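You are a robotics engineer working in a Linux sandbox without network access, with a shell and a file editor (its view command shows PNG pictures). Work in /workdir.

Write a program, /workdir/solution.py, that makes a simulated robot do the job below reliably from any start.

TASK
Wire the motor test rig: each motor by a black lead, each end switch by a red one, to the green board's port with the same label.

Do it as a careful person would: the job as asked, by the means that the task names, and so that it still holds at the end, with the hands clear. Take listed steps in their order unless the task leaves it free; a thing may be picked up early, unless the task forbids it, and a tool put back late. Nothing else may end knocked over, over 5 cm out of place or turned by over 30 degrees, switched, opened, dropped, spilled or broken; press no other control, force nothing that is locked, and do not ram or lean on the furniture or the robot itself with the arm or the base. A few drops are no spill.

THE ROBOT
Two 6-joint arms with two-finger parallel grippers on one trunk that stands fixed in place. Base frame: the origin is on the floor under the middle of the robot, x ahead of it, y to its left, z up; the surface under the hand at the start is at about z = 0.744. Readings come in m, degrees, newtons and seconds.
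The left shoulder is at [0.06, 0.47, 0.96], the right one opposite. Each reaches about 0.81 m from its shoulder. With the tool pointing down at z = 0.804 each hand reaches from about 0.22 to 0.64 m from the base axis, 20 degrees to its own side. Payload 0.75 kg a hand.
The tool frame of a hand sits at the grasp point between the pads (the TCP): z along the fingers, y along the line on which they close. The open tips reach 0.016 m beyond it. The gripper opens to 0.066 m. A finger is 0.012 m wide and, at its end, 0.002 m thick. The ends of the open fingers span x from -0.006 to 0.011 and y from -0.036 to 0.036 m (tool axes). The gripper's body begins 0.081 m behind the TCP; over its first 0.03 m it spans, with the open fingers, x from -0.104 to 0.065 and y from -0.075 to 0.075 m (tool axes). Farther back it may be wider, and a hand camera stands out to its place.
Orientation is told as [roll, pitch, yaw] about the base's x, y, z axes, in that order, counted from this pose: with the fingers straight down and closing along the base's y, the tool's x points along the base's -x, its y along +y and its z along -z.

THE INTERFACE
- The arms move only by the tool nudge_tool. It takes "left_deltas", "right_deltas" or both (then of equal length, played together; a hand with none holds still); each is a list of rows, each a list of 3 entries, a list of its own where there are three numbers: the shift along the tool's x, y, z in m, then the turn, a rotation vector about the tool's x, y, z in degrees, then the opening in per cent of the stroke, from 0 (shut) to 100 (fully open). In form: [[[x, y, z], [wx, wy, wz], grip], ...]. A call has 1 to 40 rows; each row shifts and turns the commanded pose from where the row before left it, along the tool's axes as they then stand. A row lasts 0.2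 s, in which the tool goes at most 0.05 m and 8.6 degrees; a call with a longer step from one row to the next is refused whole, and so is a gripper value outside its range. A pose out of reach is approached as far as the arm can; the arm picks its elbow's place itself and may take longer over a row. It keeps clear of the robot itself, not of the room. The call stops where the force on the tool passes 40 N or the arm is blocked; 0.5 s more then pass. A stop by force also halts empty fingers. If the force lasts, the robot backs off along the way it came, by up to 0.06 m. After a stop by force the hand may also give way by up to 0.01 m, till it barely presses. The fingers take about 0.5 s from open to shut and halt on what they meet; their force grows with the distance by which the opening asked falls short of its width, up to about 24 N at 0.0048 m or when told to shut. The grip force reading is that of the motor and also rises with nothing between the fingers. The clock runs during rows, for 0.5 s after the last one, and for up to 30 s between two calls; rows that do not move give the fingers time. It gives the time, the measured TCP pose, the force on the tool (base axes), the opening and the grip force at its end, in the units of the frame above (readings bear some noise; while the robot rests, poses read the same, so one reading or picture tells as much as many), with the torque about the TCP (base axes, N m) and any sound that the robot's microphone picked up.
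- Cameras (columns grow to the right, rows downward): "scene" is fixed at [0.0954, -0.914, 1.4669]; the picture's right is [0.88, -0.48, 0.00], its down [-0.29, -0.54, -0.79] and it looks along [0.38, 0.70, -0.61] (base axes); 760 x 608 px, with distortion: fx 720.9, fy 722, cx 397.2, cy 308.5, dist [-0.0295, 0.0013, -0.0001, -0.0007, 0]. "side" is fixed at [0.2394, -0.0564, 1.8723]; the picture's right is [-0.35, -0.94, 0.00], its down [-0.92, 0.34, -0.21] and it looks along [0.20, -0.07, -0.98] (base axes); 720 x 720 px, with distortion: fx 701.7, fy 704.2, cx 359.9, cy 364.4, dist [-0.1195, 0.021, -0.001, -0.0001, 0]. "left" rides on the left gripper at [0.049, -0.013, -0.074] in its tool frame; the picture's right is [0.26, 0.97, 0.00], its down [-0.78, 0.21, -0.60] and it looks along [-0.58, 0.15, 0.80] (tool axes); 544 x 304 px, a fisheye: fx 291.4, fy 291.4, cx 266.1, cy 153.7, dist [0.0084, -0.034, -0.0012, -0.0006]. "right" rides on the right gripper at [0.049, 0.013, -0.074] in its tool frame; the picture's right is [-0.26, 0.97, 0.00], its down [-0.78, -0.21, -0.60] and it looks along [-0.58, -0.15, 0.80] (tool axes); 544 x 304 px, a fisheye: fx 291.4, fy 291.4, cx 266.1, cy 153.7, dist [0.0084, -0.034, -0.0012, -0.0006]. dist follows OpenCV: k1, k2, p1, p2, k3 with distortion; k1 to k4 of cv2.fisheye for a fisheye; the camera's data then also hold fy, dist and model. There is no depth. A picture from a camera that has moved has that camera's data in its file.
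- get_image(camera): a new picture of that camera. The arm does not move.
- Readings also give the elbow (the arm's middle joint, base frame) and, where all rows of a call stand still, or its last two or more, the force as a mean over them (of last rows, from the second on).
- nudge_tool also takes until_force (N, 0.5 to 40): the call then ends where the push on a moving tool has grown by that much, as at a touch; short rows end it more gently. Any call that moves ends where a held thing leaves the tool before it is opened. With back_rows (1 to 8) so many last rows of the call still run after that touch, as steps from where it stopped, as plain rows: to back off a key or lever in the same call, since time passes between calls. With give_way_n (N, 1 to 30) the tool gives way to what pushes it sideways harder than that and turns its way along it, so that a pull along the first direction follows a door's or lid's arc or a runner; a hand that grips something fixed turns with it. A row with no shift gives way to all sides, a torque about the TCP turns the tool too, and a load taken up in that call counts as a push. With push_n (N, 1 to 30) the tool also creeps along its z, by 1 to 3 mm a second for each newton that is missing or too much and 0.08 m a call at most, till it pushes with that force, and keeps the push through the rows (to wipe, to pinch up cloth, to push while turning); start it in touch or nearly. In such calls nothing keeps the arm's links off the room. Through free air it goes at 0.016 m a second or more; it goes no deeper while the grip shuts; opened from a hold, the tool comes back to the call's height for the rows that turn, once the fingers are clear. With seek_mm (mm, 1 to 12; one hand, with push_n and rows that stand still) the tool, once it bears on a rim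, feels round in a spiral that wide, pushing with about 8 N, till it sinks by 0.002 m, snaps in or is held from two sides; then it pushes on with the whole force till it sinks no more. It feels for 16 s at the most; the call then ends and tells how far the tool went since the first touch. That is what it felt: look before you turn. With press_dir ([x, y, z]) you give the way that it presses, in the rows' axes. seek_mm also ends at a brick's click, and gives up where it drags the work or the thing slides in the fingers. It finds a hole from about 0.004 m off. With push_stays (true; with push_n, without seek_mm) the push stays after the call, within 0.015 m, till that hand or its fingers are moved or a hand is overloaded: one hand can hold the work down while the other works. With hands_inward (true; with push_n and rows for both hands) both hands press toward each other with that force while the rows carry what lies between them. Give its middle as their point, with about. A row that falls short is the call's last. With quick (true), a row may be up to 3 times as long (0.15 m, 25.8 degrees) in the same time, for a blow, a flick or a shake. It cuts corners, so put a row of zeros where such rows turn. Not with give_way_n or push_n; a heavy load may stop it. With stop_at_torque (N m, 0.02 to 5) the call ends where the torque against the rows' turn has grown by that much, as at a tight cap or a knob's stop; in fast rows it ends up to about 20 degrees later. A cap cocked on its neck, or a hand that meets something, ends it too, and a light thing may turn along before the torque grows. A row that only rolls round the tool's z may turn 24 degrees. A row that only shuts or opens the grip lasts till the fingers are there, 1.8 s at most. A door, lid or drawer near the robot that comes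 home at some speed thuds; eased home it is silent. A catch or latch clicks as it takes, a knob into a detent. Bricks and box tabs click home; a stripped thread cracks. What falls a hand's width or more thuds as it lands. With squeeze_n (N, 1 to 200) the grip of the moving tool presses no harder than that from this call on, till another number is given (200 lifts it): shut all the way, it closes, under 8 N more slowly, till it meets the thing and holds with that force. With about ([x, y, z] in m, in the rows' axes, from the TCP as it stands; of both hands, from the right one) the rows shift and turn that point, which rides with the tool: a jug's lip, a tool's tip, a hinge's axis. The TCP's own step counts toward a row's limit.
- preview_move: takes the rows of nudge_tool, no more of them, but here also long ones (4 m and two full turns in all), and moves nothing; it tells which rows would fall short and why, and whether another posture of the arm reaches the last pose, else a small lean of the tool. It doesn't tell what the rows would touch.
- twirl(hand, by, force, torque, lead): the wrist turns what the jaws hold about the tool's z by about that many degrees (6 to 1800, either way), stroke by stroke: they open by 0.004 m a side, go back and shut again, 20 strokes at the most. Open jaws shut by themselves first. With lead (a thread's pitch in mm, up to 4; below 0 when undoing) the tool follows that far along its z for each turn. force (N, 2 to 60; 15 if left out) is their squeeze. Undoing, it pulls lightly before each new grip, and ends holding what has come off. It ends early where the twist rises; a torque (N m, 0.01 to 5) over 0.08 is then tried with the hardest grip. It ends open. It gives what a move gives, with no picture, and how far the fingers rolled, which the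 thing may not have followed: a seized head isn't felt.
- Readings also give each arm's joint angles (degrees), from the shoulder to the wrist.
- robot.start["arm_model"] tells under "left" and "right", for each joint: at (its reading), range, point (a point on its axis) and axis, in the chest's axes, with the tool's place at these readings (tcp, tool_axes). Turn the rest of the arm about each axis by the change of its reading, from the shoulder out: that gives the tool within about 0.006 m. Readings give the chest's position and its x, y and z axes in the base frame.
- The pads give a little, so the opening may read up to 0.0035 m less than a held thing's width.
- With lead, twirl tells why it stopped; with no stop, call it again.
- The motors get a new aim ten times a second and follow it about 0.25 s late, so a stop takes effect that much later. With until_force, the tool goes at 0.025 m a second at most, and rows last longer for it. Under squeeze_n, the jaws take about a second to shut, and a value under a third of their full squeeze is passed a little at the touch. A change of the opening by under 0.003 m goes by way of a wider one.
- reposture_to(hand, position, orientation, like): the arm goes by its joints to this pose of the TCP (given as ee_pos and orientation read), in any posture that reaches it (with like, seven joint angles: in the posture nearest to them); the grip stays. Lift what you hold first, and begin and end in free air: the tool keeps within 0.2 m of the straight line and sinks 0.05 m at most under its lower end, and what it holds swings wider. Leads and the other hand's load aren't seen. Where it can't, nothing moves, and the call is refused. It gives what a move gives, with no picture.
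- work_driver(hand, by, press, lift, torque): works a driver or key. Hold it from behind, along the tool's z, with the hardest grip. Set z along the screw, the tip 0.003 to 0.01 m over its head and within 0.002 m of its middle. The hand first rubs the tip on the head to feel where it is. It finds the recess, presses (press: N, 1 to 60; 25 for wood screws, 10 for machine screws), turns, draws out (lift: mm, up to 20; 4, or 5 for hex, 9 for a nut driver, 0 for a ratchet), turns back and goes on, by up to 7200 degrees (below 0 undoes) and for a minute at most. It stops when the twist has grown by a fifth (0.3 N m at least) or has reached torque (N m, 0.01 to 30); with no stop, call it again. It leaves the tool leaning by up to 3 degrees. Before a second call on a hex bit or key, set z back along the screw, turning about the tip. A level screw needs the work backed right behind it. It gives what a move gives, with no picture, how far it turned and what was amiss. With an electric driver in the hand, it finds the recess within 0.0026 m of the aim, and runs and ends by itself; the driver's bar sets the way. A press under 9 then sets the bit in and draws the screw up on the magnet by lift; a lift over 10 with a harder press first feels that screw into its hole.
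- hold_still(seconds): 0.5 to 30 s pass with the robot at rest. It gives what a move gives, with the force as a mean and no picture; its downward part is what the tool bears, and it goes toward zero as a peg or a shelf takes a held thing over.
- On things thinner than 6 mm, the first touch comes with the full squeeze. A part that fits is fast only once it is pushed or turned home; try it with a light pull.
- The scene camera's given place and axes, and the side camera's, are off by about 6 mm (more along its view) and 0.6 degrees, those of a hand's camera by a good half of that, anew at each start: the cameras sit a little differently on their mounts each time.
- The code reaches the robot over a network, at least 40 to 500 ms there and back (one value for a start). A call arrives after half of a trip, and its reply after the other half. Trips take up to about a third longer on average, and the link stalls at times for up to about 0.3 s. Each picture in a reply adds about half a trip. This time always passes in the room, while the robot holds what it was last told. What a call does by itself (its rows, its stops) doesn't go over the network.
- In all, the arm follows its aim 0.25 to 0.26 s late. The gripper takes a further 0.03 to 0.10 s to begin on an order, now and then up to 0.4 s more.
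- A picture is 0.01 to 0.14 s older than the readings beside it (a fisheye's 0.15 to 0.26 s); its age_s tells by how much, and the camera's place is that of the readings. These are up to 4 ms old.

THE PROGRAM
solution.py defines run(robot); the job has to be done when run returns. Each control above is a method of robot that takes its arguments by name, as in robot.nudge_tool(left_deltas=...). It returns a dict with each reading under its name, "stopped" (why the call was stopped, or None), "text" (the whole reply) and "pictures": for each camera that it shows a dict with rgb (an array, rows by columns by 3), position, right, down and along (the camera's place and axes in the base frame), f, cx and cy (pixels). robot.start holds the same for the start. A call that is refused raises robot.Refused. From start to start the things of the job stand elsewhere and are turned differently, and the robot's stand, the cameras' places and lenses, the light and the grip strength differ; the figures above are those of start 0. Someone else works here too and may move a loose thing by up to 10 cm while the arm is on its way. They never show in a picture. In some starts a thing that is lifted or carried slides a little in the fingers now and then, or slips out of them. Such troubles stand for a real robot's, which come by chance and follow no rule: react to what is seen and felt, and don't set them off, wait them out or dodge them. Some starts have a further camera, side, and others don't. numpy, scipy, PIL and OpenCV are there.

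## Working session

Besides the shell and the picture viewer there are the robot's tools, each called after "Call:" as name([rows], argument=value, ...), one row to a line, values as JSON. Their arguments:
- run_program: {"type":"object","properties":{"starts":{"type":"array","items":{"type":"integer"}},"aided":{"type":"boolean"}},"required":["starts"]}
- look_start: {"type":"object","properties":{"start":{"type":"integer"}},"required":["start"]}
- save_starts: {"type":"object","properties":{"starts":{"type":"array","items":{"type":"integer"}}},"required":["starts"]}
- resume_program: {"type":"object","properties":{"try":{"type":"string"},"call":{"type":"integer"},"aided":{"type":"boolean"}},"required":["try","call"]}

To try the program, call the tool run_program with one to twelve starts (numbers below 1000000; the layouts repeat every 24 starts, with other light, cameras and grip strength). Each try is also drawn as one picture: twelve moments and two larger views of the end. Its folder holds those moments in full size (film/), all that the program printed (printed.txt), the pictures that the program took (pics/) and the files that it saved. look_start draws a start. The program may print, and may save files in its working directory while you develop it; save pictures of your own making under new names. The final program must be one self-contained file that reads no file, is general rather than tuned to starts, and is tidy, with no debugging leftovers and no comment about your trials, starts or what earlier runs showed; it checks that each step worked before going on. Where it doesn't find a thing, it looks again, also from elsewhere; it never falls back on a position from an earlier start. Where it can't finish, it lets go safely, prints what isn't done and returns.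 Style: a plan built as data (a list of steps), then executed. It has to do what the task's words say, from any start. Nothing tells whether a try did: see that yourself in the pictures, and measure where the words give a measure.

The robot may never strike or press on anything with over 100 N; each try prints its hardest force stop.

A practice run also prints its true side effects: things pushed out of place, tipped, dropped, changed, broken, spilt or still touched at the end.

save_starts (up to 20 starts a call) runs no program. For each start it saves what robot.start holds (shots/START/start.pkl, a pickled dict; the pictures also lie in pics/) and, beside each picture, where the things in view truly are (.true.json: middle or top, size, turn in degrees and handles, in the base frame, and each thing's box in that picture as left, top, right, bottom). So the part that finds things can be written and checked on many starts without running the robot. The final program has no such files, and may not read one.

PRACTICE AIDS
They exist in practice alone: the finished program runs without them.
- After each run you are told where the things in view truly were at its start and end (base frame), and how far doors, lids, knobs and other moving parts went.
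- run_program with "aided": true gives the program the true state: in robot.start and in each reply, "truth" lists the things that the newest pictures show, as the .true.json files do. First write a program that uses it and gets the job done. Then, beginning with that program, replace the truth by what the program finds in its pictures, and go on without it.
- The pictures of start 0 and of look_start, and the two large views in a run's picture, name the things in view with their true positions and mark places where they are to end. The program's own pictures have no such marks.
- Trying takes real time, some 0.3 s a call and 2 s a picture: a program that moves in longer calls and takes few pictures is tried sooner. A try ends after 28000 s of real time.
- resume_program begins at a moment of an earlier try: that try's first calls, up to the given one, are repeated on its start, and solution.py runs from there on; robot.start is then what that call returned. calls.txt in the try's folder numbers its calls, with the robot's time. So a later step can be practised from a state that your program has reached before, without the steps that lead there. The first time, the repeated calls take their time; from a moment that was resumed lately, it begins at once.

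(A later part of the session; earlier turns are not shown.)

```bash
cd /workdir; TR=1 python3 stats.py 028_start13 028_start15 028_start16 | cut -c1-420
```

```text
== runs/028_start13/log.txt
#22 P5: s039 v8 n12/12 ov1.00 ov1.00 TOP pick B129,-521h-86Gm90t0c0.0 R90 LAY245,-180,223,-549
#55 P5: s072 v8 n12/12 ov1.00 TOP pick B63,-404h-101Gm90t0c0.0 R90 LAY135,-210,179,-577
#95 P5: s112 v8 n12/12 pick r137,-5h-95Gs74t0c0.8 R68 T92/92 74/16/80 T30/36 64/16/63 UP38 T30/26 T25/0 57/15/61 UP38 T25/20 T0/0 37/14/65 T0/0 snap[0,0,-6]
#167 P4: s199 v15 n11/10 pick r101,-11h108Gs63t0c0.0 R63 64/19/77 64/19/65 UP38 39/17/62 snap[-3,-2,-8]
#235 P11: s252 v8 n9/8 pick r143,-162h-106Gs63t0c0.0 R64 63/18/79 63/18/71 UP36 36/16/69 snap[-1,-2,-7]
#290 P10: s333 v20 n9/8 DRAW POP#343 R38 LAY135,-180,135,160 CHECK[4,11]
#364 P5: s381 v8 n10/10 pick r167,-135h-94Gs63t0c0.0 R63 T91/90 63/16/77 T27/25 62/15/73 UP38e T27/24 T2/1 40/14/70 T0/0 snap[-2,-1,-6]
#416 P10: s459 v20 n8/8 DRAW POP#470 R38 LAY179,-210,157,129 CHECK[4,11]
#491 P5: s508 v8 n10/8 ov-1.00 ov1.00 TOP pick r152,132h33Gm110t0c0.5 ! the plug isn't where it was seen
#512 P5: s529 v8 n10/8 ov0.70 TOP pick B114,414h87Gm90t0c0.0 L90 LAY201,120,135,484
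#548 P5: s565 v8 n10/8 pick r195,-138h-0Gm90t0c0.0 R90 LAY179,-270,201,69
#582 P5: s599 v8 n10/8 ov-1.00 ov1.00 TOP pick r206,71h117Gm57t-20c1.8 R61 LAY201,-150,157,187
#622 P5: s639 v8 n10/8 ov0.33 ov-0.33 TOP pick r161,-46h54Gm90t0c0.0 R89 LAY179,-330,223,7
#660 P5: s677 v8 n10/10 pick r177,-275h-109Gs63t0c0.0 R63 T73/89 48/12/69 T10/10 48/12/70 UP38e T10/10 T2/0 36/11/71 T1/0 T11/1 48/10/70 T8/8 MISS[-3,5,-8] T31/10 75/12/72 UP38e T31/37 T20/1 58/10/76 UP38e T20/20 T3/1 41/8/69 T1/1 LAY179,-330,223,7 ! the plug doesn't snap into the port
#769 P5: s786 v8 n10/10 pick r176,-266h-36Gs68t0c0.4 R68 T89/90 74/14/81 T30/36 62/13/63 UP38 T30/24 T7/1 44/11/63 T5/4 snap[-3,-1,-7]
#823 P10: s840 v8 n9/8 pick r181,12h153Gs88t0c1.8 R88 T90/87 90/16/79 T54/52 94/16/67 UP38 T53/56 T55/0 94/16/69 UP38 T55/56 T57/0 89/15/70 UP38 T56/51 T54/1 91/16/67 UP38 T54/53 T15/1 52/12/71 T13/12 snap[-3,-3,-6] SHORT
#924 P7: s941 v8 n8/8 pick B182,396h103Gs63t0c0.0 L62 T91/89 64/10/76 T26/27 64/10/66 UP38 T25/26 T0/1 36/8/64 T2/0 snap[2,4,-7]
#983 P2: s1000 v8 n7/6 pick B240,70h-41Gs63t10c2.3 R63 T91/87 65/16/79 T31/29 67/16/70 UP36 T30/31 T6/1 40/14/66 T4/3 snap[0,0,-5]
#1036 P8: s1053 v8 n6/6 pick B226,-554h-92Gs63t0c0.0 R63 T83/84 63/17/84 T24/25 65/17/67 UP38 T24/27 T6/0 45/15/65 T4/4 snap[1,0,-5]
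#1089 P1: s1106 v8 n5/4 pick B260,-115h24Gs63t0c0.9 R63 T88/89 64/16/83 T26/28 62/16/71 UP36 T26/26 T1/0 37/15/65 T2/0 SHORT T4/1 39/14/66 T1/1 snap[0,-1,-6] SHORT SHORT
#1152 P6:
== runs/028_start15/log.txt
#22 P5: s039 v8 n12/12 pick r133,44h-85Gs63t0c0.0 L63 T89/90 62/16/74 T24/24 57/16/69 UP38 T24/19 T8/1 46/15/63 T6/6 T8/8 47/15/64 T6/7 snap[-1,1,-5]
#88 P4: s105 v8 n11/10 pick r137,-45h80Gm110t0c0.5 L110 LAY245,-30,136,292
#121 P4: s138 v8 n11/10 ov-1.00 pick r136,295h127Gs63t0c0.0 L63 63/14/75 59/14/70 UP38 41/13/68 snap[0,1,-6]
#176 P11: s193 v8 n10/8 pick r285,-72h-47Gm126t48c3.3 ! the plug isn't where it was seen
#195 P11: s212 v8 n10/8 pick r286,-73h-43Gm57t48c3.2 R70 SWING
#228 P11: s245 v8 n10/8 pick r142,-174h-108Gs74t0c0.8 R73 71/12/77 73/12/68 UP36 45/9/68 UP36 36/8/65 snap[-1,3,-7]
#304 P10: s321 v8 n9/8 pick r110,200h95Gs63t0c0.0 L63 T91/90 64/15/74 T29/29 64/15/68 UP36 T29/28 T2/0 37/13/68 T1/0 snap[0,0,-4]
#356 P7: s373 v8 n8/8 pick B180,416h92Gs63t0c0.0 L63 T90/91 63/15/76 T25/25 66/16/66 UP38 T25/29 T1/1 34/14/66 T2/0 snap[0,1,-5]
#407 P2: s424 v8 n7/6 pick B197,30h-62Gs63t-20c4.6 L63 T89/86 66/18/70 T33/33 69/18/70 UP34 T33/35 T5/1 31/17/68 T1/0 T1/3 34/15/68 T0/0 snap[-1,1,-6]
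#474 P8: s491 v8 n6/6 pick B195,-333h-87Gs63t0c0.9 R63 T91/90 64/14/76 T26/26 65/14/63 UP38 T26/27 T2/1 37/14/67 T1/1 snap[-1,-3,-6]
#531 P1: s548 v8 n5/4 pick B164,-12h79Gs63t0c0.9 R63 T84/86 63/18/80 T26/27 63/18/70 UP36 T26/27 T19/1 56/17/70 UP36 T19/20 T16/1 52/16/69 UP36 T15/16 T9/1 43/16/68 T7/6 snap[-1,-3,-6]
#619 P6: s636 v8 n4/4 pick B220,457h96Gs63t0c0.0 L63 T90/91 64/16/76 T25/26 57/14/67 UP38 T25/20 T3/1 38/14/64 T2/0 snap[-1,1,-6]
#674 P0: s691 v8 n3/2 pick B224,128h-49Gs63t0c0.0 L63 T89/88 65/17/80 T29/29 60/16/68 UP36 T28/24 T20/1 57/16/69 UP36 T20/21 T4/1 40/15/66 T2/2 snap[0,0,-5]
#740 P9: s757 v8 n2/2 pick B196,-457h-96Gs63t0c0.0 R64 T91/90 64/16/76 T27/26 66/16/67 UP38 T27/29 T2/1 35/15/63 T1/0 snap[0,0,-4]
#794 P3: s811 v8 n1/0 pick B212,-123h55Gs63t0c0.0 R63 T85/86 64/20/81 T27/28 64/20/70 UP36 T26/28 T2/1 37/18/68 T0/0 snap[-1,-3,-7] CHECK[0,1,2,3,4,6,7,8,9,10,11]
#864 P5: s907 v20 n0/0 DRAW POP#920 L36 POP#922 LAY135,330,135,-10 CHECK[0,1,2,3,4,6,7,8,9,11]
#942 P5: s959 v8 n2/2 pick r130,-6h-65Gs81t0c1.3 L78 LAY157,330,157,-10 ! the fingers don't hold the plug by its sides
#977 P5: s994 v8 n2/2 pick r158,-14h-68Gs63t0c0.0 L63 T104/90 70/18/68 LAY157,330,157,-10 ! the port is out of the arm's reach
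#1010 P5: s1027 v8 n2/2 pick r159,-14h-71Gs63t0c0.0 L68 T94/88 71/18/73 LAY157,330,157,-10 ! the port is out of the arm's reach
#1043 P5: s1060 v8 n2/2 pick r160,-12h-64Gs74t0c1.7 L61 LAY201,300,179,-39 ! the fingers don't hold the plug by its sides
#1077 P5: s1094 v8 n2/2 pick r183,-46h-78Gs59t0c0.3 L63 LAY201,300,135,-34 ! the fingers don't hold the plug by its sides
#1112 P5: s1129 v8 n2/2 pick r136,-35h-80Gs63t0c0.0 L63 T88/89 60/17/73 LAY201,300,135,-34 ! the port is out of the arm's reach
== runs/028_start16/log.txt
#30 P5: s047 v8 n12/12 ov-1.00 pick r199,86h-78Gs88t0c1.8 R88 T90/85 93/17/71 T55/55 103/17/65 LAY245,210,201,-127 ! the plug doesn't snap into the port
#69 P5: s086 v8 n12/12 pick r202,-134h-121Gs68t0c1.2 R-90 LAY245,-270,223,69
#105 P5: s137 v15 n11/10 pick r98,-247h-99Gs68t0c0.4 R68 68/16/79 66/16/66 UP38 36/14/60 snap[0,-3,-7]
#176 P4: s208 v15 n10/8 pick r233,-214h-71Gm90t0c0.0 R85 LAY245,-330,201,7
#223 P4: s240 v8 n11/8 ov-1.00 ov1.00 TOP pick r216,14h128Gm90t0c0.0 R-90 LAY267,-210,223,127
#255 P4: s272 v8 n11/8 ov1.00 ov-1.00 TOP pick r229,134h116Gm90t0c1.8 R90 LAY267,-210,223,127
#290 P4: s307 v8 n11/8 ov-1.00 ov1.00 TOP pick r226,133h120Gm90t0c1.8 R90 LAY267,-210,223,126
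#322 P4: s339 v8 n11/8 ov-1.00 ov1.00 TOP pick r226,133h122Gm90t0c1.8 R90 LAY267,-210,223,126
#357 P4: s374 v8 n11/8 ov-1.00 ov1.00 TOP pick r225,133h124Gm90t0c1.8 R90 LAY267,-210,223,126
#389 P4: s406 v8 n11/8 ov-1.00 ov1.00 TOP pick r222,132h128Gm90t0c1.8 R-90 LAY157,-240,201,-577
#424 P4: s441 v8 n11/8 ov1.00 ov1.00 ov1.00 ov-1.00 TOP pick B70,-449h-103Gm90t0c0.0 R-90 LAY135,-300,222,60
#465 P4: s482 v8 n11/6 ov-1.00 ov-1.00 ov1.00 ov1.00 ov1.00 ov-1.00 ov1.00 ov-1.00 TOP pick r222,-404h-81Gm90t0c0.0 THUD#494 ! the fingers hold no plug
#497 P4: s514 v8 n11/6 ov1.00 ov1.00 ov1.00 ov1.00 ov-1.00 ov1.00 TOP pick B138,-276h-103Gm90t0c0.0 R90 LAY223,-210,245,159
#537 P4: s554 v8 n11/6 ov1.00 ov1.00 ov1.00 ov-1.00 TOP pick B157,-60h103Gm70t0c0.5 R70 LAY223,-120,179,247
#575 P4: s592 v8 n11/6 ov1.00 ov-1.00 TOP pick r214,-591h-125Gm90t0c1.8 R-45 LAY223,-120,179,247
#609 P4: s626 v8 n11/6 ov1.00 ov-1.00 TOP pick r209,-590h-118Gm70t20c1.5 R70 LAY223,-120,179,247
#644 P4: s661 v8 n11/6 ov1.00 ov-1.00 TOP pick r209,-589h-126Gm90t0c1.8 R70 LAY223,-120,179,247
#680 P4: s697 v8 n11/6 ov1.00 ov-1.00 TOP pick r210,-591h-126Gm90t0c1.8 R64 LAY223,-120,179,247
#715 P4: s732 v8 n11/6 ov1.00 ov-1.00 TOP pick r211,-590h-127Gm90t0c1.8 R-90 LAY223,-240,267,-577
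#752 P4: s769 v8 n11/8 ov1.00 ov-1.00 TOP pick r281,-592h-135Gm57t-35c2.6 R-109 LAY201,-270,201,69
#789 P4: s806 v8 n11/6 ov-1.00 ov-1.00 ov1.00 ov-1.00 TOP pick r197,69h96Gm90t0c0.0 R-54 LAY135,-90,222,-418
#832 P4: s849 v8 n11/10 pick r106,-112h116Gs63t0c0.0 ! the fingers hold no plug
#864 P4: s881 v8 n11/10 pick r108,-99h124Gs63t-10c1.4 R54 T63/63 55/14/72 T17/18 53/14/61 UP38 T18/16 T13/1 48/14/63 UP38 T13/11 T13/1 48/14/61 T11/9 snap[0,-1,-4]
#938 P11: s955 v8 n9/8 pick r134,-128h-127Gs63t0c0.0 R63 T109/93 79/17/79 T46/45 82/18/74 UP34e T45/48 T2/0 33/14/70 T1/0 snap[0,-1,-5]
#994 P10: s1011 v8 n9/8 pick r150,34h99Gm110t48c2.9 R90 SWING
#1024 P10: s1041 v8 n9/8 pick r141,153h82Gs63t0c0.9 R68 67/15/76 61/14/63 UP38 38/13/68 snap[0,-1,-6]
#1078 P7: s1095 v8 n8/8 ov1.00 ov-1.00 pick B179,248h104Gs63t0c0.9 R63 T84/83 65/15/78 T27/28 57/14/65 UP38 T27/20 T4/1 39/13/66 T3/0 snap[0,0,-5]
#1135 P2: s1152 v8 n7/6 pick B183,35h1Gm90t0c0.0 R-70 SWING
#1166 P2: s1183 v8 n7/6 pick B124,-41h-106Gs63t0c0.9
```

```bash
cd /workdir; TR=1 python3 stats.py 028_start5 028_start6 028_start8 028_start11 028_start12 | cut -c1-260
```

```text
== runs/028_start5/log.txt
#30 P5: s047 v8 n12/12 ov-1.00 ov-1.00 pick r154,85h-95Gs88t0c2.7 R88 T91/88 90/13/70 T54/52 87/13/61 UP38 T54/49 T8/0 45/11/56 T6/5 snap[0,0,-4]
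#87 P4: s104 v8 n11/10 ov-1.00 pick r178,-26h55Gs63t0c0.0 R63 62/16/74 62/16/65 UP38 38/15/55 snap[0,1,-6]
#142 P11: s159 v8 n10/8 pick r101,-180h-112Gs63t0c0.0 R63 64/16/75 66/16/62 UP34 30/14/57 snap[-2,0,-7]
#195 P10: s212 v8 n9/6 pick r141,193h87Gs68t0c1.2 R63 T89/91 61/17/73 T24/23 66/17/61 UP38 T24/27 T3/0 41/16/61 T0/1 snap[0,0,-5]
#252 P7: s284 v15 n8/8 pick B182,352h84Gs88t0c3.5 L88 T91/87 92/12/64 T55/55 88/12/57 UP38 T54/50 T27/1 61/11/61 UP38 T27/23 T15/1 53/11/59 UP38 T15/15 T15/1 52/11/59 T13/13 snap[-2,3,-6]
#361 P2: s378 v8 n6/4 pick B148,-9h-83Gs68t0c1.2 R63 T89/88 64/16/80 T26/27 66/16/67 UP38 T28/28 T1/1 36/16/64 T1/0 snap[-2,0,-7]
#412 P8: s444 v15 n6/6 pick B196,-271h-73Gs63t0c0.0 R63 T90/90 65/16/77 T43/43 64/16/69 UP22 T42/42 T1/1 26/14/63 T4/2 snap[-3,2,-7]
#480 P1: s512 v15 n5/4 pick B100,25h94Gs74t0c2.5 R68 T88/90 68/18/79 T29/30 70/18/73 UP38 T29/32 T0/1 37/15/63 T0/0 snap[0,0,-5]
#546 P6: s563 v8 n4/4 pick B190,450h90Gs88t0c1.8 L88 T90/85 89/13/71 T56/52 94/14/62 UP38 T55/56 T57/1 92/13/61 UP38 T57/54 T54/0 91/14/64 UP38 T54/53 T56/1 95/14/61 UP38 T55/57 T56/1 94/14/62 UP38 T56/56 T58/1 99/14/61 UP38 T58/61 LAY179,570,179,200 ! the plu
#672 P6: s689 v8 n4/4 pick B192,543h91Gs63t0c0.0 L63 T90/91 64/14/75 T25/27 61/13/61 UP38 T25/23 T4/1 40/12/60 T2/1 snap[-2,3,-7]
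#728 P0: s745 v8 n3/2 pick B188,119h-81Gs88t0c2.7 R81 T84/82 78/15/73 T46/41 81/16/68 UP38 T46/43 T4/1 41/13/64 T2/2 snap[-4,0,-6]
#784 P9: s801 v8 n2/2 pick B210,-365h-94Gs63t0c0.0 R63 T90/90 64/16/80 T39/40 62/15/66 UP24 T39/38 T0/1 23/15/57 T0/0 snap[0,0,-4]
#838 P3: s855 v8 n1/0 pick B198,-103h60Gs63t0c0.0 R63 T90/88 66/16/80 T27/29 67/16/67 UP38 T27/29 T10/1 48/15/61 UP38 T10/10 T9/1 46/14/64 T7/7 snap[-1,0,-4] CHECK[0,1,2,3,4,5,6,7,8,9,10,11]
== runs/028_start6/log.txt
#22 P5: s039 v8 n12/12 pick r99,34h-92Gs68t0c1.3 R63 T91/90 65/16/79 T26/27 59/15/68 UP38 T26/21 T3/0 41/14/68 T1/1 snap[0,0,-4]
#73 P4: s090 v8 n11/10 pick r45,-139,z15h125Gs63t0c0.0 R63 63/18/78 63/18/71 UP38 38/17/69 snap[-2,-2,-7]
#125 P11: s142 v8 n10/8 pick r90,-178h-109Gs88t0c3.5 R81 80/14/75 81/15/68 UP34 35/14/69 SHORT 42/12/65 MISS[4,0,-9] SHORT 69/7/68 UP34 30/5/66 SWING ! the plug sits badly in the fingers
#212 P11: s229 v8 n10/8 pick r97,-169h-132Gs63t0c0.0 R63 62/15/80 62/15/75 UP38 39/13/73 snap[0,1,-5] SHORT
#263 P10: s280 v8 n9/8 pick r106,199h99Gs63t0c0.0 R63 T89/89 63/16/77 T28/28 66/16/72 UP36 T27/30 T4/0 40/14/70 T2/3 snap[-3,-6,-7] SHORT SHORT
#317 P7: s334 v8 n8/8 pick B206,292h103Gs88t0c3.5 L89 T91/86 91/18/75 T58/55 89/17/62 UP38 T58/52 T72/1 109/17/75 LAY201,120,223,489 ! the plug doesn't snap into the port
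#375 P7: s392 v8 n8/8 pick B222,499h98Gs63t0c0.9 L63 T69/70 63/16/80 T25/26 75/17/69 UP38 T25/38 T2/2 34/15/72 T2/1 T2/4 37/14/70 T1/0 T11/1 48/13/73 T9/8 snap[0,1,-5]
#457 P2: s474 v8 n7/6 pick B252,151h-36Gs63t10c4.1 R70 SWING
#488 P2: s505 v8 n7/6 pick B228,74h-56Gs68t0c2.1 R82 SWING
#521 P2: s538 v8 n7/6 pick Be174,22,z8h-74Gm90t0c0.0 R87 SWING
#554 P2: s571 v8 n7/6 pick B161,4h-76Gs74t0c1.7 R68 SWING ! the fingers don't hold the plug by its sides
#587 P2: s604 v8 n7/6 pick B239,90h-45Gs63t0c1.8 R63 T90/90 65/20/82 T28/29 63/19/76 UP36 T28/27 T7/1 29/18/71 T0/0 snap[-2,-2,-7]
#646 P8: s663 v8 n6/6 pick B219,-333h-98Gs63t0c0.0 R63 T90/88 73/15/82 T31/39 59/14/71 UP34 T31/25 T3/1 39/13/64 T1/3 snap[-4,1,-6]
#701 P1: s718 v8 n5/4 pick B210,-40h57Gs63t0c0.0 R63 T89/90 64/15/83 T29/30 65/15/78 UP34 T29/31 T2/1 34/14/72 T2/0 SHORT T4/1 36/13/72 T2/0 snap[-1,-3,-6] SHORT SHORT
#765 P6: s782 v8 n4/4 pick B258,423h89Gs81t0c3.0 L74 T91/91 77/14/75 T37/39 76/13/66 UP38 T37/38 T11/1 26/14/69 T1/0 snap[-2,1,-5]
#821 P0: s838 v8 n3/2 pick B241,152h-33Gs63t20c3.7 R62 T91/90 64/20/81 T30/30 65/19/73 UP34 T30/31 T6/1 28/18/69 T0/0 snap[1,-1,-6]
#876 P9: s893 v8 n2/2 pick B140,-392h-79Gs63t0c0.0 R63 T89/89 63/16/79 T43/43 63/15/70 UP20 T43/42 T2/1 23/14/64 T1/1 snap[1,0,-4]
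#929 P3: s946 v8 n1/0 pick B108,-62h96Gs63t0c1.8 R68 T84/86 74/17/82 T33/41 70/16/71 UP34 T33/36 T2/1 35/15/70 T1/0 snap[-1,-3,-7] SHORT SHORT CHECK[0,1,2,3,4,5,6,7,8,9,10,11]
== runs/028_start8/log.txt
#22 P5: s039 v8 n12/12 pick r106,31h-86Gs63t0c0.0 L63 T89/91 67/16/74 T24/29 62/16/66 UP38 T23/24 T3/1 41/15/61 T0/1 snap[0,0,-6]
#74 P4: s091 v8 n11/10 pick r97,-404h-92Gm90t0c0.0 R90 LAY157,60,135,-279
#108 P4: s125 v8 n11/10 pick r136,37h88Gs88t0c3.6 L88 89/16/74 98/16/67 UP38 46/13/59 snap[-1,1,-5]
#161 P11: s178 v8 n10/8 pick r123,-161h-101Gs68t0c0.4 R68 71/15/81 62/14/69 UP36 41/14/69 39/13/58 snap[-3,1,-7]
#226 P10: s243 v8 n9/8 pick r96,203h101Gs63t0c0.9 L63 T91/92 63/15/74 T27/27 63/14/58 UP36 T27/27 T2/1 34/13/60 T1/0 snap[0,0,-4]
#278 P7: s295 v8 n8/8 ov-0.49 ov0.49 pick B296,293h34Gs55t0c0.6 L58 T90/93 55/18/78 T17/18 56/17/69 UP38 T17/18 T4/1 34/16/58 T1/0 snap[0,1,-6]
#332 P2: s364 v15 n7/6 pick B121,-13h-86Gs63t0c0.0 L68 T89/91 72/18/78 T33/38 72/17/70 UP34 T33/38 T28/1 65/17/69 UP34 T28/31 T14/1 49/15/66 UP34 T14/15 T12/1 47/16/67 T10/11 T27/13 63/15/68 UP34 T27/29 T27/1 63/15/70 UP34 T27/29 SWING ! the plug doesn't snap 
#462 P2: s479 v8 n7/6 pick B199,25h-61Gs63t0c0.0 L63 T79/81 64/17/77 T28/30 64/17/72 UP34 T27/30 T26/1 63/17/70 UP34 T26/29 T5/1 38/15/59 T3/3 snap[-2,5,-6]
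#528 P8: s545 v8 n6/6 pick B220,-367h-88Gs63t0c0.0 R63 T90/90 65/14/78 T26/28 58/14/71 UP38 T26/20 T4/1 41/12/66 T2/2 T4/3 43/13/57 T2/3 snap[0,-1,-5]
#595 P1: s612 v8 n5/4 pick B184,-25h72Gs63t0c0.0 R63 T83/84 63/18/85 T27/28 63/18/79 UP36 T26/27 T26/1 63/18/79 UP36 T25/27 T25/1 63/18/80 UP36 T25/27 T23/1 61/17/80 UP36 T23/25 T21/1 58/17/77 UP36 T21/22 T25/1 62/19/77 UP36 T25/26 SWING ! the plug doesn't sna
#713 P1: s730 v8 n5/4 pick B211,-49h65Gs63t0c0.0 R63 T81/83 63/16/81 T27/29 63/16/79 UP34 T27/29 T13/1 47/14/70 UP34 T13/13 T11/1 44/14/70 T9/9 snap[-1,-2,-6]
#785 P6: s802 v8 n4/4 pick B173,339h106Gs63t0c0.0 L63 T91/91 64/17/78 T25/26 63/17/64 UP38 T25/25 T4/1 36/15/58 T3/0 T3/1 41/15/60 T1/1 snap[-1,0,-4]
#848 P0: s865 v8 n3/2 pick B209,117h-53Gs63t0c0.0 L63 T89/92 63/18/77 T25/27 57/17/70 UP36 T25/22 T4/1 36/15/58 T4/0 snap[-1,0,-5]
#902 P9: s919 v8 n2/2 pick B182,-413h-86Gs63t0c0.0 R63 T91/90 63/17/79 T26/26 60/17/73 UP38 T26/22 T6/1 32/16/64 T1/0 snap[0,0,-4]
#960 P3: s977 v8 n1/0 pick B158,-73h77Gs63t0c0.0 R63 T83/84 64/18/83 T28/28 65/19/78 UP36 T28/29 T3/1 39/17/64 T1/1 snap[-1,-4,-6] CHECK[0,1,2,3,4,5,6,7,8,9,10,11]
== runs/028_start11/log.txt
#22 P5: s039 v8 n12/12 pick r103,4h-92Gs63t0c0.0 L63 T89/87 63/16/76 T28/26 57/16/71 UP38 T27/19 T28/1 59/16/73 UP38 T28/21 T9/0 48/15/65 T7/8 snap[-3,3,-7]
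#92 P4: s109 v8 n11/10 pick r98,-359h-95Gm90t0c0.0 R89 LAY157,60,135,-279
#128 P4: s145 v8 n11/10 pick r143,35h84Gs88t0c1.8 L88 89/13/79 102/14/73 LAY201,-30,223,309 ! the plug doesn't snap into the port
#167 P4: s184 v8 n11/10 ov-1.00 pick r227,312h113Gs81t0c2.2 L63 66/14/77 75/15/73 UP38 44/12/68 snap[-3,2,-7]
#226 P11: s243 v8 n10/8 pick r239,-11h-90Gm57t-20c3.6 R-123 SWING
#257 P11: s274 v8 n10/8 pick r167,-151h-88Gs74t0c3.4 R74 78/15/84 76/15/75 UP32e 32/11/65 snap[-1,-2,-6]
#314 P10: s331 v8 n9/8 pick r112,202h99Gs63t0c0.0 L63 T90/89 64/15/76 T28/29 63/15/68 UP36 T29/27 T8/0 43/13/71 T6/6 snap[0,0,-4] SHORT SHORT
#370 P7: s387 v8 n8/8 pick B269,367h77Gs59t-20c3.1 L55 T90/91 53/18/78 T15/15 54/18/68 UP38 T15/16 T3/1 34/17/65 T1/0 snap[-2,1,-7]
#425 P2: s442 v8 n7/6 pick B177,13h-66Gs68t0c1.2 L68 T88/89 69/17/83 T34/35 69/17/77 UP34 T33/35 T9/1 42/15/70 T6/6 snap[-1,3,-6] SHORT
#483 P8: s500 v8 n6/6 pick B117,-444h-101Gs63t0c0.0 R63 T91/91 64/18/80 T25/26 57/17/69 UP38 T25/19 T2/1 40/16/61 T0/0 snap[-2,-3,-7]
#542 P1: s559 v8 n5/4 pick B216,-58h54Gs63t0c0.0 R62 T85/84 66/15/78 T32/34 66/15/77 UP32 T32/35 T8/1 40/13/66 T6/6 snap[-2,-3,-6]
#598 P6: s615 v8 n4/4 pick B201,436h86Gs63t0c0.0 L63 T90/91 63/16/83 T25/26 62/16/72 UP38 T25/24 T3/1 33/15/66 T1/0 snap[0,3,-6]
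#652 P0: s669 v8 n3/2 pick B172,79h-69Gs63t0c0.0 L63 T89/90 64/17/83 T29/31 64/17/76 UP34 T29/30 T28/1 62/17/77 UP34 T27/28 T28/1 62/17/76 UP34 T27/28 T20/1 54/16/73 UP34 T20/20 T11/1 46/16/69 T9/10 SHORT T11/12 45/16/67 T8/9 snap[-1,0,-4] SHORT
#753 P9: s770 v8 n2/2 pick B247,44h99Gm70t20c1.5 L-123 LAY135,-150,179,217
#789 P9: s806 v8 n2/2 pick B133,-122h-90Gs88t0c1.8 R88 T90/84 92/13/74 T56/54 93/14/61 UP38 T56/55 T6/1 43/10/62 T4/3 snap[0,-1,-5]
#849 P3: s866 v8 n1/0 pick Be146,-84,z9h130Gm90t0c0.0 R70 SWING
#881 P3: s898 v8 n1/0 pick B101,-50h137Gs63t0c0.0 R44 SWING ! the fingers don't hold the plug by its sides
#911 P3: s928 v8 n1/0 pick B183,-85h109Gs63t0c0.0 R55 T60/59 56/19/77 T20/20 57/19/72 UP36 T20/21 T3/1 38/17/66 T0/0 snap[-2,-3,-6] CHECK[0,1,2,3,4,5,6,7,8,9,10,11]
== runs/028_start12/log.txt
#30 P5: s047 v8 n12/12 ov-0.20 ov0.20 TOP pick r108,281h90Gm57t0c0.8 R57 LAY245,-150,201,187
#65 P5: s082 v8 n12/12 pick r270,-118h-72Gs63t10c2.3 R63 T91/90 60/17/74 STOP#92:row 14 (right hand): the held thing left ! stopped in row 14 (right hand): the held thing left the tool; the commanded pose is now the measured one
#94 P5: s112 v8 n12/12 pick r152,-105h-120Gs88t0c3.5 R72 T97/94 78/18/81 T38/40 75/18/71 UP38 T38/37 T6/0 33/16/62 T1/0 snap[1,0,-5]
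#147 P4: s164 v8 n11/10 pick r102,33h82Gs88t0c1.8 R88 94/16/72 96/17/70 UP38 78/14/71 UP38 39/14/63 snap[0,1,-6]
#217 P11: s234 v8 n10/8 pick r90,-175h-113Gs59t0c1.2 R60 60/16/74 61/16/64 UP34 26/16/68 snap[1,0,-5]
#270 P10: s287 v8 n9/8 pick r186,154h89Gs63t0c0.0 R68 T63/86 46/15/75 T9/9 48/15/66 UP38 T8/9 T5/0 33/14/67 T1/0 snap[0,-1,-5]
#323 P7: s340 v8 n8/8 pick B121,425h98Gs68t0c0.4 L74 T92/91 76/16/79 T38/39 78/16/72 UP38 T38/40 T28/1 74/16/68 UP38 T28/36 T25/1 60/15/65 UP38 T24/22 T17/2 53/14/67 T14/14 T15/15 53/14/64 UP38 T14/16 T15/1 52/14/64 T12/12 snap[-4,2,-6]
#448 P2: s465 v8 n7/6 pick B199,24h-65Gs63t0c0.0 R63 T88/88 63/18/83 T26/26 59/17/70 UP38 T25/21 T25/0 63/18/70 UP38 T25/25 T16/0 54/16/68 UP38 T16/16 T15/0 53/16/70 UP38 T15/16 T5/0 42/16/67 T3/2 snap[0,0,-4]
#541 P8: s558 v8 n6/6 pick B121,-363h-94Gs63t0c0.0 R63 T91/91 64/17/80 T39/40 65/17/72 UP24 T40/41 T7/0 23/16/64 T7/0 snap[-4,-1,-7]
#595 P1: s612 v8 n5/4 pick B180,-17h68Gs63t0c0.9 R68 T85/88 67/17/76 T28/29 69/17/72 UP38 T28/31 T20/1 60/16/71 UP38 T20/22 T8/1 45/15/65 T6/5 snap[-1,0,-4]
#661 P6: s678 v8 n4/4 pick B206,370h105Gs88t0c3.5 L88 T92/88 88/13/78 T54/51 91/13/66 UP38 T54/53 T4/1 40/11/62 T2/0 T14/2 50/9/65 UP38 T14/12 T4/1 40/8/62 T2/0 snap[0,0,-5]
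#745 P0: s762 v8 n3/2 pick B225,131h-44Gs68t10c3.5 R61 T90/86 65/20/80 T32/27 73/19/71 UP38 T30/35 T15/1 22/18/64 T2/0 snap[0,0,-5]
#799 P9: s816 v8 n2/2 pick B178,-415h-94Gs63t0c0.0 R63 T92/90 72/16/84 T40/46 70/16/65 UP26 T40/44 T6/1 56/15/66 UP26 T7/29 T8/1 27/14/61 T9/0 snap[0,0,-7]
#863 P3: s880 v8 n1/0 pick B186,-92h60Gs63t0c0.0 R63 T89/91 63/16/80 T24/25 61/16/68 UP38 ! the fingers don't hold the plug by its sides
#909 P3: s926 v8 n1/0 pick B-96,-46h144Gs88t0c3.5 R88 T60/78 81/14/86 T31/43 73/14/71 UP38 T31/35 T5/0 31/11/66 T1/0 snap[0,0,-4] CHECK[0,1,2,3,4,5,6,7,8,9,10,11]
```

```bash
cd /workdir; cat lib.py; cat dev.py; ls runs/028_start9 | head -30
```

```text
import pickle, json, numpy as np, cv2
def load(s): return pickle.load(open(f'/workdir/shots/{s}/start.pkl','rb'))
def save(n,rgb): cv2.imwrite(f'/workdir/v/{n}.png',rgb[...,::-1])
import glob,os
def mosaic(files,name,cols=2,scale=1.8,label=True):
    ims=[]
    for f in files:
        im=cv2.imread(f) if isinstance(f,str) else f[...,::-1].copy()
        im=cv2.resize(im,None,fx=scale,fy=scale,interpolation=cv2.INTER_CUBIC if scale>1 else cv2.INTER_AREA)
        if label and isinstance(f,str): cv2.putText(im,os.path.basename(f)[:-4],(4,16),0,0.55,(0,255,255),1)
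        ims.append(im)
    H=max(i.shape[0] for i in ims);W=max(i.shape[1] for i in ims)
    ims=[np.pad(i,((0,H-i.shape[0]),(0,W-i.shape[1]),(0,0))) for i in ims]
    while len(ims)%cols: ims.append(np.zeros_like(ims[0]))
    cv2.imwrite(f'/workdir/v/{name}.png',np.vstack([np.hstack(ims[i:i+cols]) for i in range(0,len(ims),cols)]))
from scipy.spatial.transform import Rotation as Rot
R0=np.diag([-1.,1,-1])
def ori(rpy): return Rot.from_euler('xyz',rpy,degrees=True).as_matrix()@R0
def loadpic(f):
    d=json.load(open(f[:-4]+'.json')); d['rgb']=cv2.imread(f)[...,::-1].copy(); return d
def camR(c): return np.array([c['right'],c['down'],c['along']],float).T
def proj(c,P):
    q=(np.asarray(P,float)-np.array(c['position']))@camR(c); k=c['dist']
    if c['model']=='fisheye':
        r=np.hypot(q[...,0],q[...,1])+1e-12; t=np.arctan2(r,q[...,2]); td=t*(1+k[0]*t**2+k[1]*t**4+k[2]*t**6+k[3]*t**8)
        x,y=q[...,0]/r*td,q[...,1]/r*td
    else:
        a,b=q[...,0]/q[...,2],q[...,1]/q[...,2]; r2=a*a+b*b; s=1+k[0]*r2+k[1]*r2**2+k[4]*r2**3
        x=a*s+2*k[2]*a*b+k[3]*(r2+2*a*a); y=b*s+k[2]*(r2+2*b*b)+2*k[3]*a*b
    return np.stack([c['f']*x+c['cx'],c['fy']*y+c['cy']],-1)
def warp(c,P):
    uv=proj(c,P).astype(np.float32); return cv2.remap(c['rgb'],uv[...,0],uv[...,1],cv2.INTER_CUBIC)
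"""dev harness: logs to log.txt, pictures with fits, state pickles for resume"""
import sys,time,pickle,os,traceback,functools
import numpy as np, cv2, core
from core import *
np.set_printoptions(precision=1,suppress=True,linewidth=220)
LOG=None; ST=dict(n=0,last=None,fits=[],depth=0,t=0,truth=None,t0=time.time())
def log(*a):
    global LOG
    if LOG is None: LOG=open('log.txt','w',buffering=1)
    print(*a,file=LOG)
def fmt(x):
    if isinstance(x,Pose): n=x.R[:,2]; return f'P{x.p*1000}b{np.degrees(np.arctan2(n[0],n[2])):.0f}'
    if isinstance(x,Plug):
        n=x.pose.R[:,2]; return f"{'B' if x.wide else 'r'}{'e'*x.shape.on_edge}{CAL[0].rig().inv(x.middle)*1000}h{np.degrees(np.arctan2(n[1],n[0])):.0f}"
    if isinstance(x,Arm): return x.side
    if isinstance(x,Dock): return 'edge' if abs(x.mouth.R[0,0])<0.5 else 'flat'
    if isinstance(x,(tuple,list)): return '('+','.join(fmt(y) for y in x)+')'
    if isinstance(x,float): return f'{x:.3g}'
    if isinstance(x,np.ndarray): return str(x*1000) if x.size==3 else 'arr'
    if isinstance(x,Grasp): return f'G{"s" if x.straight else "m"}{x.swing}t{x.twist}c{x.cost:.1f}'
    return str(x)
CAL=[None]; FILM=[1]; LIMIT=[4200]
class Spy:
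    def __init__(s,robot): s.robot=robot; s.start=robot.start; s.Refused=robot.Refused
    def __getattr__(s,name):
        if name.startswith('__'): raise AttributeError(name)
        def f(**k):
            if time.time()-ST['t0']>LIMIT[0] and name!='get_image': raise RuntimeError('watchdog')
            r=getattr(s.robot,name)(**k); ST['n']+=1; ST['truth']=r.get('truth') or ST['truth']; ST['t']=r.get('t',ST['t'])
            if r.get('heard') or r.get('stopped'): log(f"  ! #{ST['n']} {name} heard={r.get('heard')} stopped={str(r.get('stopped')).replace('it sank and bears again, or is held from two sides; the commanded pose is now t','sank').replace('stopped in ','')[:70]}",*[v for a,v in r.items() if 'went since' in a and 'stopped' not in a])
            if name=='nudge_tool' and ('short' in r['text'] or 'reach' in r['text']): log('  TEXT',[l for l in r['text'].split('\n') if 'short' in l or 'reach' in l])
            if name in('nudge_tool','reposture_to'):
                h=k.get('hand') or ('left' if 'left_deltas' in k else 'right')
                log(f"    #{ST['n']}",name[:3],h[0],len(k.get(h+'_deltas',[])),{a:b for a,b in k.items() if a in('push_n','squeeze_n','seek_mm')} or '',r[h+'_ee_pos'],r[h+'_orientation'],'F',r[h+'_wrist_force'],'op',r[h+'_opening'],'q',r[h+'_joint angles'][4:],'t',r['t'])
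            return r
        return f
def flush():
    if ST['last']:
        n,v=ST['last']; cv2.imwrite(f'p{n:03d}.png',v.rgb[...,::-1]); im=cv2.resize(v.rgb,None,fx=2,fy=2,interpolation=cv2.INTER_CUBIC)
        for f in ST['fits']:
            for u,g,sh in zip(f.u,f.good,f.shown):
                if sh: cv2.circle(im,tuple(int(x) for x in np.round((u+.5)*2-.5)),1,(0,255,255) if g else (255,0,255),-1)
        if ST['fits']: cv2.imwrite(f'd{n:03d}.jpg',im[...,::-1])
        pickle.dump(slim(v),open(f'p{n:03d}.pkl','wb'))
    ST['last']=None; ST['fits']=[]
def slim(v): return dict(pose=v.pose,tool=v.tool,f=v.f,c=v.c,k=v.k,fingers=np.packbits(v.fingers),rig=CAL[0].rig(),truth=v.truth,n=v.n)
def loadview(d,n):
    s=pickle.load(open(f'{d}/p{n:03d}.pkl','rb')); rgb=cv2.imread(f'{d}/p{n:03d}.png')[...,::-1].copy(); R=s['pose'].R
    v=View(dict(rgb=rgb,right=R[:,0],down=R[:,1],along=R[:,2],position=s['pose'].p,f=s['f'][0],fy=s['f'][1],cx=s['c'][0],cy=s['c'][1],dist=s['k'][:4],model='fisheye'))
    v.tool=s['tool']; v.fingers=np.unpackbits(s['fingers']).reshape(rgb.shape[:2]); v.blocked=np.maximum(v.rim,cv2.dilate(v.fingers,np.ones((5,5)))); v.rigpose=s['rig']; v.truth=s['truth']; v.n=n
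    return v
def truth_near(p):
    c=[t for t in ST['truth'] or [] if 'plug' in t['name']]
    if not c: return ''
    t=min(c,key=lambda t:np.linalg.norm(np.array(t['centre'])-p)); return f"TRUE d{(np.array(t['centre'])-p)*1000} yaw {t['yaw']} tilt {t['tilt']}"
def held_truth(arm):
    h=ST['job'].hold
    if not h or h.arm is not arm or not ST['truth']: return ()
    P=arm.pose@h.pose; return truth_near(P([0,0,(NOSE-BODY)/2])),f'mine tilt {angle(P.R[:,2],-UP):.0f}'
def ortho(S,step=0.001,x0=-0.1,x1=0.34,y0=-0.56,y1=0.56):
    g=plane_grid(x0,x1,y0,y1,0.004,step); P=S.rig(g); im=np.zeros(g.shape,np.float32); best=np.full(g.shape[:2],9.)
    for v in S.views:
        u=v.project(P); d=np.where(v.shows(u),np.linalg.norm(P-v.pose.p,axis=-1),9); m=d<best; im[m]=v.sample(u,v.rgb.astype(np.float32))[m]; best=np.minimum(best,d)
    im=np.ascontiguousarray(im[::-1,::-1].astype(np.uint8))
    def px(Q):
        q=S.rig.inv(Q); return np.round(np.stack([(y1-q[...,1])/step,(x1-q[...,0])/step],-1)).astype(np.int32)
    for k,p in enumerate(S.plugs):
        c=(0,255,255) if p.wide else (255,255,0)
        cv2.line(im,tuple(px(p.middle)),tuple(px(p.pose([0,0,0.02]))),(0,0,255),1); cv2.putText(im,f'{k} {p.score:.2f}',tuple(px(p.middle)+[-20,-12]),0,0.4,c,1)
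        for q in p.lead: cv2.circle(im,tuple(px(q)),1,tuple(int(x) for x in np.random.default_rng(min(k,S.plugs.index(p.mate)) if p.mate in S.plugs else k+50).integers(80,255,3)),-1)
    return im
def hook():
    def wrap(owner,name,after):
        f=getattr(owner,name)
        @functools.wraps(f)
        def g(*a,**k):
            r=f(*a,**k); after(r,*a); return r
        setattr(owner,name,g)
    def looked(v,arm,*a):
        flush(); v.n=ST['n']; v.truth=ST['truth']; ST['last']=(ST['n'],v)
        log(f"    #{ST['n']} look {arm.side[0]}",v.rig and f'{v.rig.count} {v.rig.share:.2f} s{v.rig.strain:.0f} {v.rig.moved[:3]*1000}','pinch',CAL[0].rig().inv(v.tool(PINCH))*1000,*held_truth(arm))
    wrap(Arm,'look',looked)
    def inhand(f,v,shape,*a):
        guess=ST['job'].hold.pose
        ST['fits'].append(f); h=v.tool.inv@f.pose; log(f"   held#{v.n} b{np.degrees(np.arctan2(h.R[0,2],h.R[2,2])):.0f} pinch{h.inv(PINCH)[::2]*1000} sc {f.score:.2f}",'EDGE'*shape.on_edge,f"(guess b{np.degrees(np.arctan2(guess.R[0,2],guess.R[2,2])):.0f} {guess.inv(PINCH)[::2]*1000})")
    wrap(core,'plug_in_hand',inhand)
    def atrest(f,v,shape,guess,*a):
        ST['fits'].append(f); log(f'   rest#{v.n} {fmt(Plug(f.pose,f.model))} tilt{f.pose.R[2,1:]*57.3} moved{(f.pose.p-guess.p)*1000} sc {f.score:.2f}')
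    wrap(core,'plug_at_rest',atrest)
    def surveyed(S,job,port):
        log(f"   survey s{ST['n']:03d} views {len(S.views)} plugs {len(S.plugs)} mated {sum(p.mate is not None for p in S.plugs)} wall {S.wall:.3f} minscore {min([p.score for p in S.plugs],default=0):.2f} norig {sum(v.rig is None for v in S.views)}",[(p.tether,fmt(p)) for p in S.plugs if p.tether is not None]); cv2.imwrite(f"s{ST['n']:03d}.jpg",ortho(S)[...,::-1])
        pickle.dump(dict(views=[v.n for v in S.views],plugs=[(p.pose,p.wide) for p in S.plugs]),open(f"s{ST['n']:03d}.pkl",'wb'))
    wrap(Job,'survey',surveyed)
    def settled(r,arm,goal,*a):
        log('     err',(arm.pose(PINCH)-goal(PINCH))*1000,'goal',CAL[0].rig().inv(goal(PINCH))*1000)
    wrap(Arm,'settle',settled)
    def went(r,arm,*goals):
        if FILM[0] and len(goals)>14 and ST.get('film') and ST['job'].hold and goals[-1].p[2]>1.05:
            ST['film']=0; cv2.imwrite(f"h{ST['n']:03d}.jpg",arm.robot.get_image(camera='scene')['pictures']['scene']['rgb'][...,::-1])
    wrap(Arm,'go',went)
    wrap(core,'break_in',lambda r,v,lead,c: log(f'   break#{v.n} at{CAL[0].rig().inv(c)[:2]*1000} from{CAL[0].rig().inv(lead[0])[:2]*1000} {r:.2f}'))
    wrap(core,'slot_lightness',lambda r,v,rig,port: r is not None and r<0.75 and log(f'   slot#{v.n} {port} {r:.2f}'))
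    ml=core.match_labels
    def labels(views,rig):
        r=ml(views,rig); log('   hues',len(views),np.array([np.degrees(np.angle(label_hue(views,rig,l))) for l in LABELS]),r)
        return r or (len(views)>3 and [(10,5),(11,4),(6,0),(7,2),(8,1),(9,3)])
    core.match_labels=labels
    for name in 'advance choose pick grip set_upright press_home plug_in lay_out swing_round read_labels check_ports draw_out overlap'.split():
        def make(name,f):
            def g(self,*a):
                if name=='advance':
                    pickle.dump({k:v for k,v in self.__dict__.items() if k not in('robot','arms')}|dict(arms={s:{k:v for k,v in x.__dict__.items() if k!='robot'} for s,x in self.arms.items()}),open(f"st{ST['n']:03d}.pkl",'wb'))
                if name not in('choose','overlap','grip'): log(f"> #{ST['n']} {name}{fmt(a[:1] if name=='plug_in' else a)}",f"t={ST['t']:.0f} real={time.time()-ST['t0']:.0f} filled={sorted(self.filled)}" if name=='advance' else '')
                if name=='lay_out': ST['film']=1
                try: r=f(self,*a)
                except Trouble as e:
                    log(f"< #{ST['n']} {name} TROUBLE {e}"); ST['troubles']=ST.get('troubles',0)+(name=='advance')
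                    if ST['troubles']>=ST.get('most',99): raise RuntimeError('too many troubles')
                    raise
                if name=='overlap': r and log(f"   overlap {fmt(a[1:])} {r:.2f}")
                elif r is not None: log(f"< {name} {fmt(r)}")
                if name=='lay_out': log('   lane',self.laid and self.rig.inv(self.laid[-1][[0,-1]])[:,:2].ravel()*1000)
                if name=='set_upright': h=self.hold; log(f'   upright b{swing_of(h.pose):.0f}')
                if name=='grip': h=self.hold; log('   grasp',h.arm.side,f'swing{swing_of(h.pose):.0f} tw{a[3]} roll{np.degrees(h.taken.R[2,1]):.0f}','op',h.arm.opening)
                if name=='check_ports': log('   filled',sorted(self.filled))
                if name=='read_labels': log('   links',self.links)
                return r
            return g
        if hasattr(Job,name): setattr(Job,name,make(name,getattr(Job,name)))
def start(robot,state=None):
    hook(); r=Spy(robot)
    if state:
        r.start=robot.hold_still(seconds=0.5); ST['n']=int(state[-7:-4])+1
    job=Job(r)
    if state:
        d=pickle.load(open(state,'rb'))
        for s,x in d.pop('arms').items(): job.arms[s].__dict__.update(x)
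        job.__dict__.update(d)
    CAL[0]=job.calibration; ST['job']=job
    return job
def finish(job):
    flush()
    for c in ('scene','side'):
        try: cv2.imwrite(f'end_{c}.jpg',job.robot.get_image(camera=c)['pictures'][c]['rgb'][...,::-1])
        except Exception: pass
    print('filled',len(job.filled),f"t={ST['t']:.0f} real={time.time()-ST['t0']:.0f} cpu={time.process_time():.0f}")
def play(robot,state=None,goes=26,most=99,plan=None):
    ST['most']=most
    import threading; t=threading.Timer(LIMIT[0]+200,lambda: os._exit(3)); t.daemon=True; t.start()
    job=start(robot,state); job.goes_left=goes; core.print=log
    try:
        if not state: job.execute(PREPARATION)
        job.wanted=[]; job.execute(plan or wiring_plan(job.links))
    except Exception: log(traceback.format_exc()); print(traceback.format_exc()[-300:])
    finish(job)
calls.txt
d051.jpg
d053.jpg
d059.jpg
d062.jpg
d076.jpg
d1020.jpg
d1022.jpg
d1052.jpg
d1055.jpg
d107.jpg
d1085.jpg
d1087.jpg
d109.jpg
d1134.jpg
d1136.jpg
d114.jpg
d117.jpg
d1177.jpg
d1179.jpg
d1213.jpg
d1215.jpg
d1222.jpg
d1225.jpg
d1244.jpg
d1255.jpg
d131.jpg
d161.jpg
d163.jpg
d167.jpg
```

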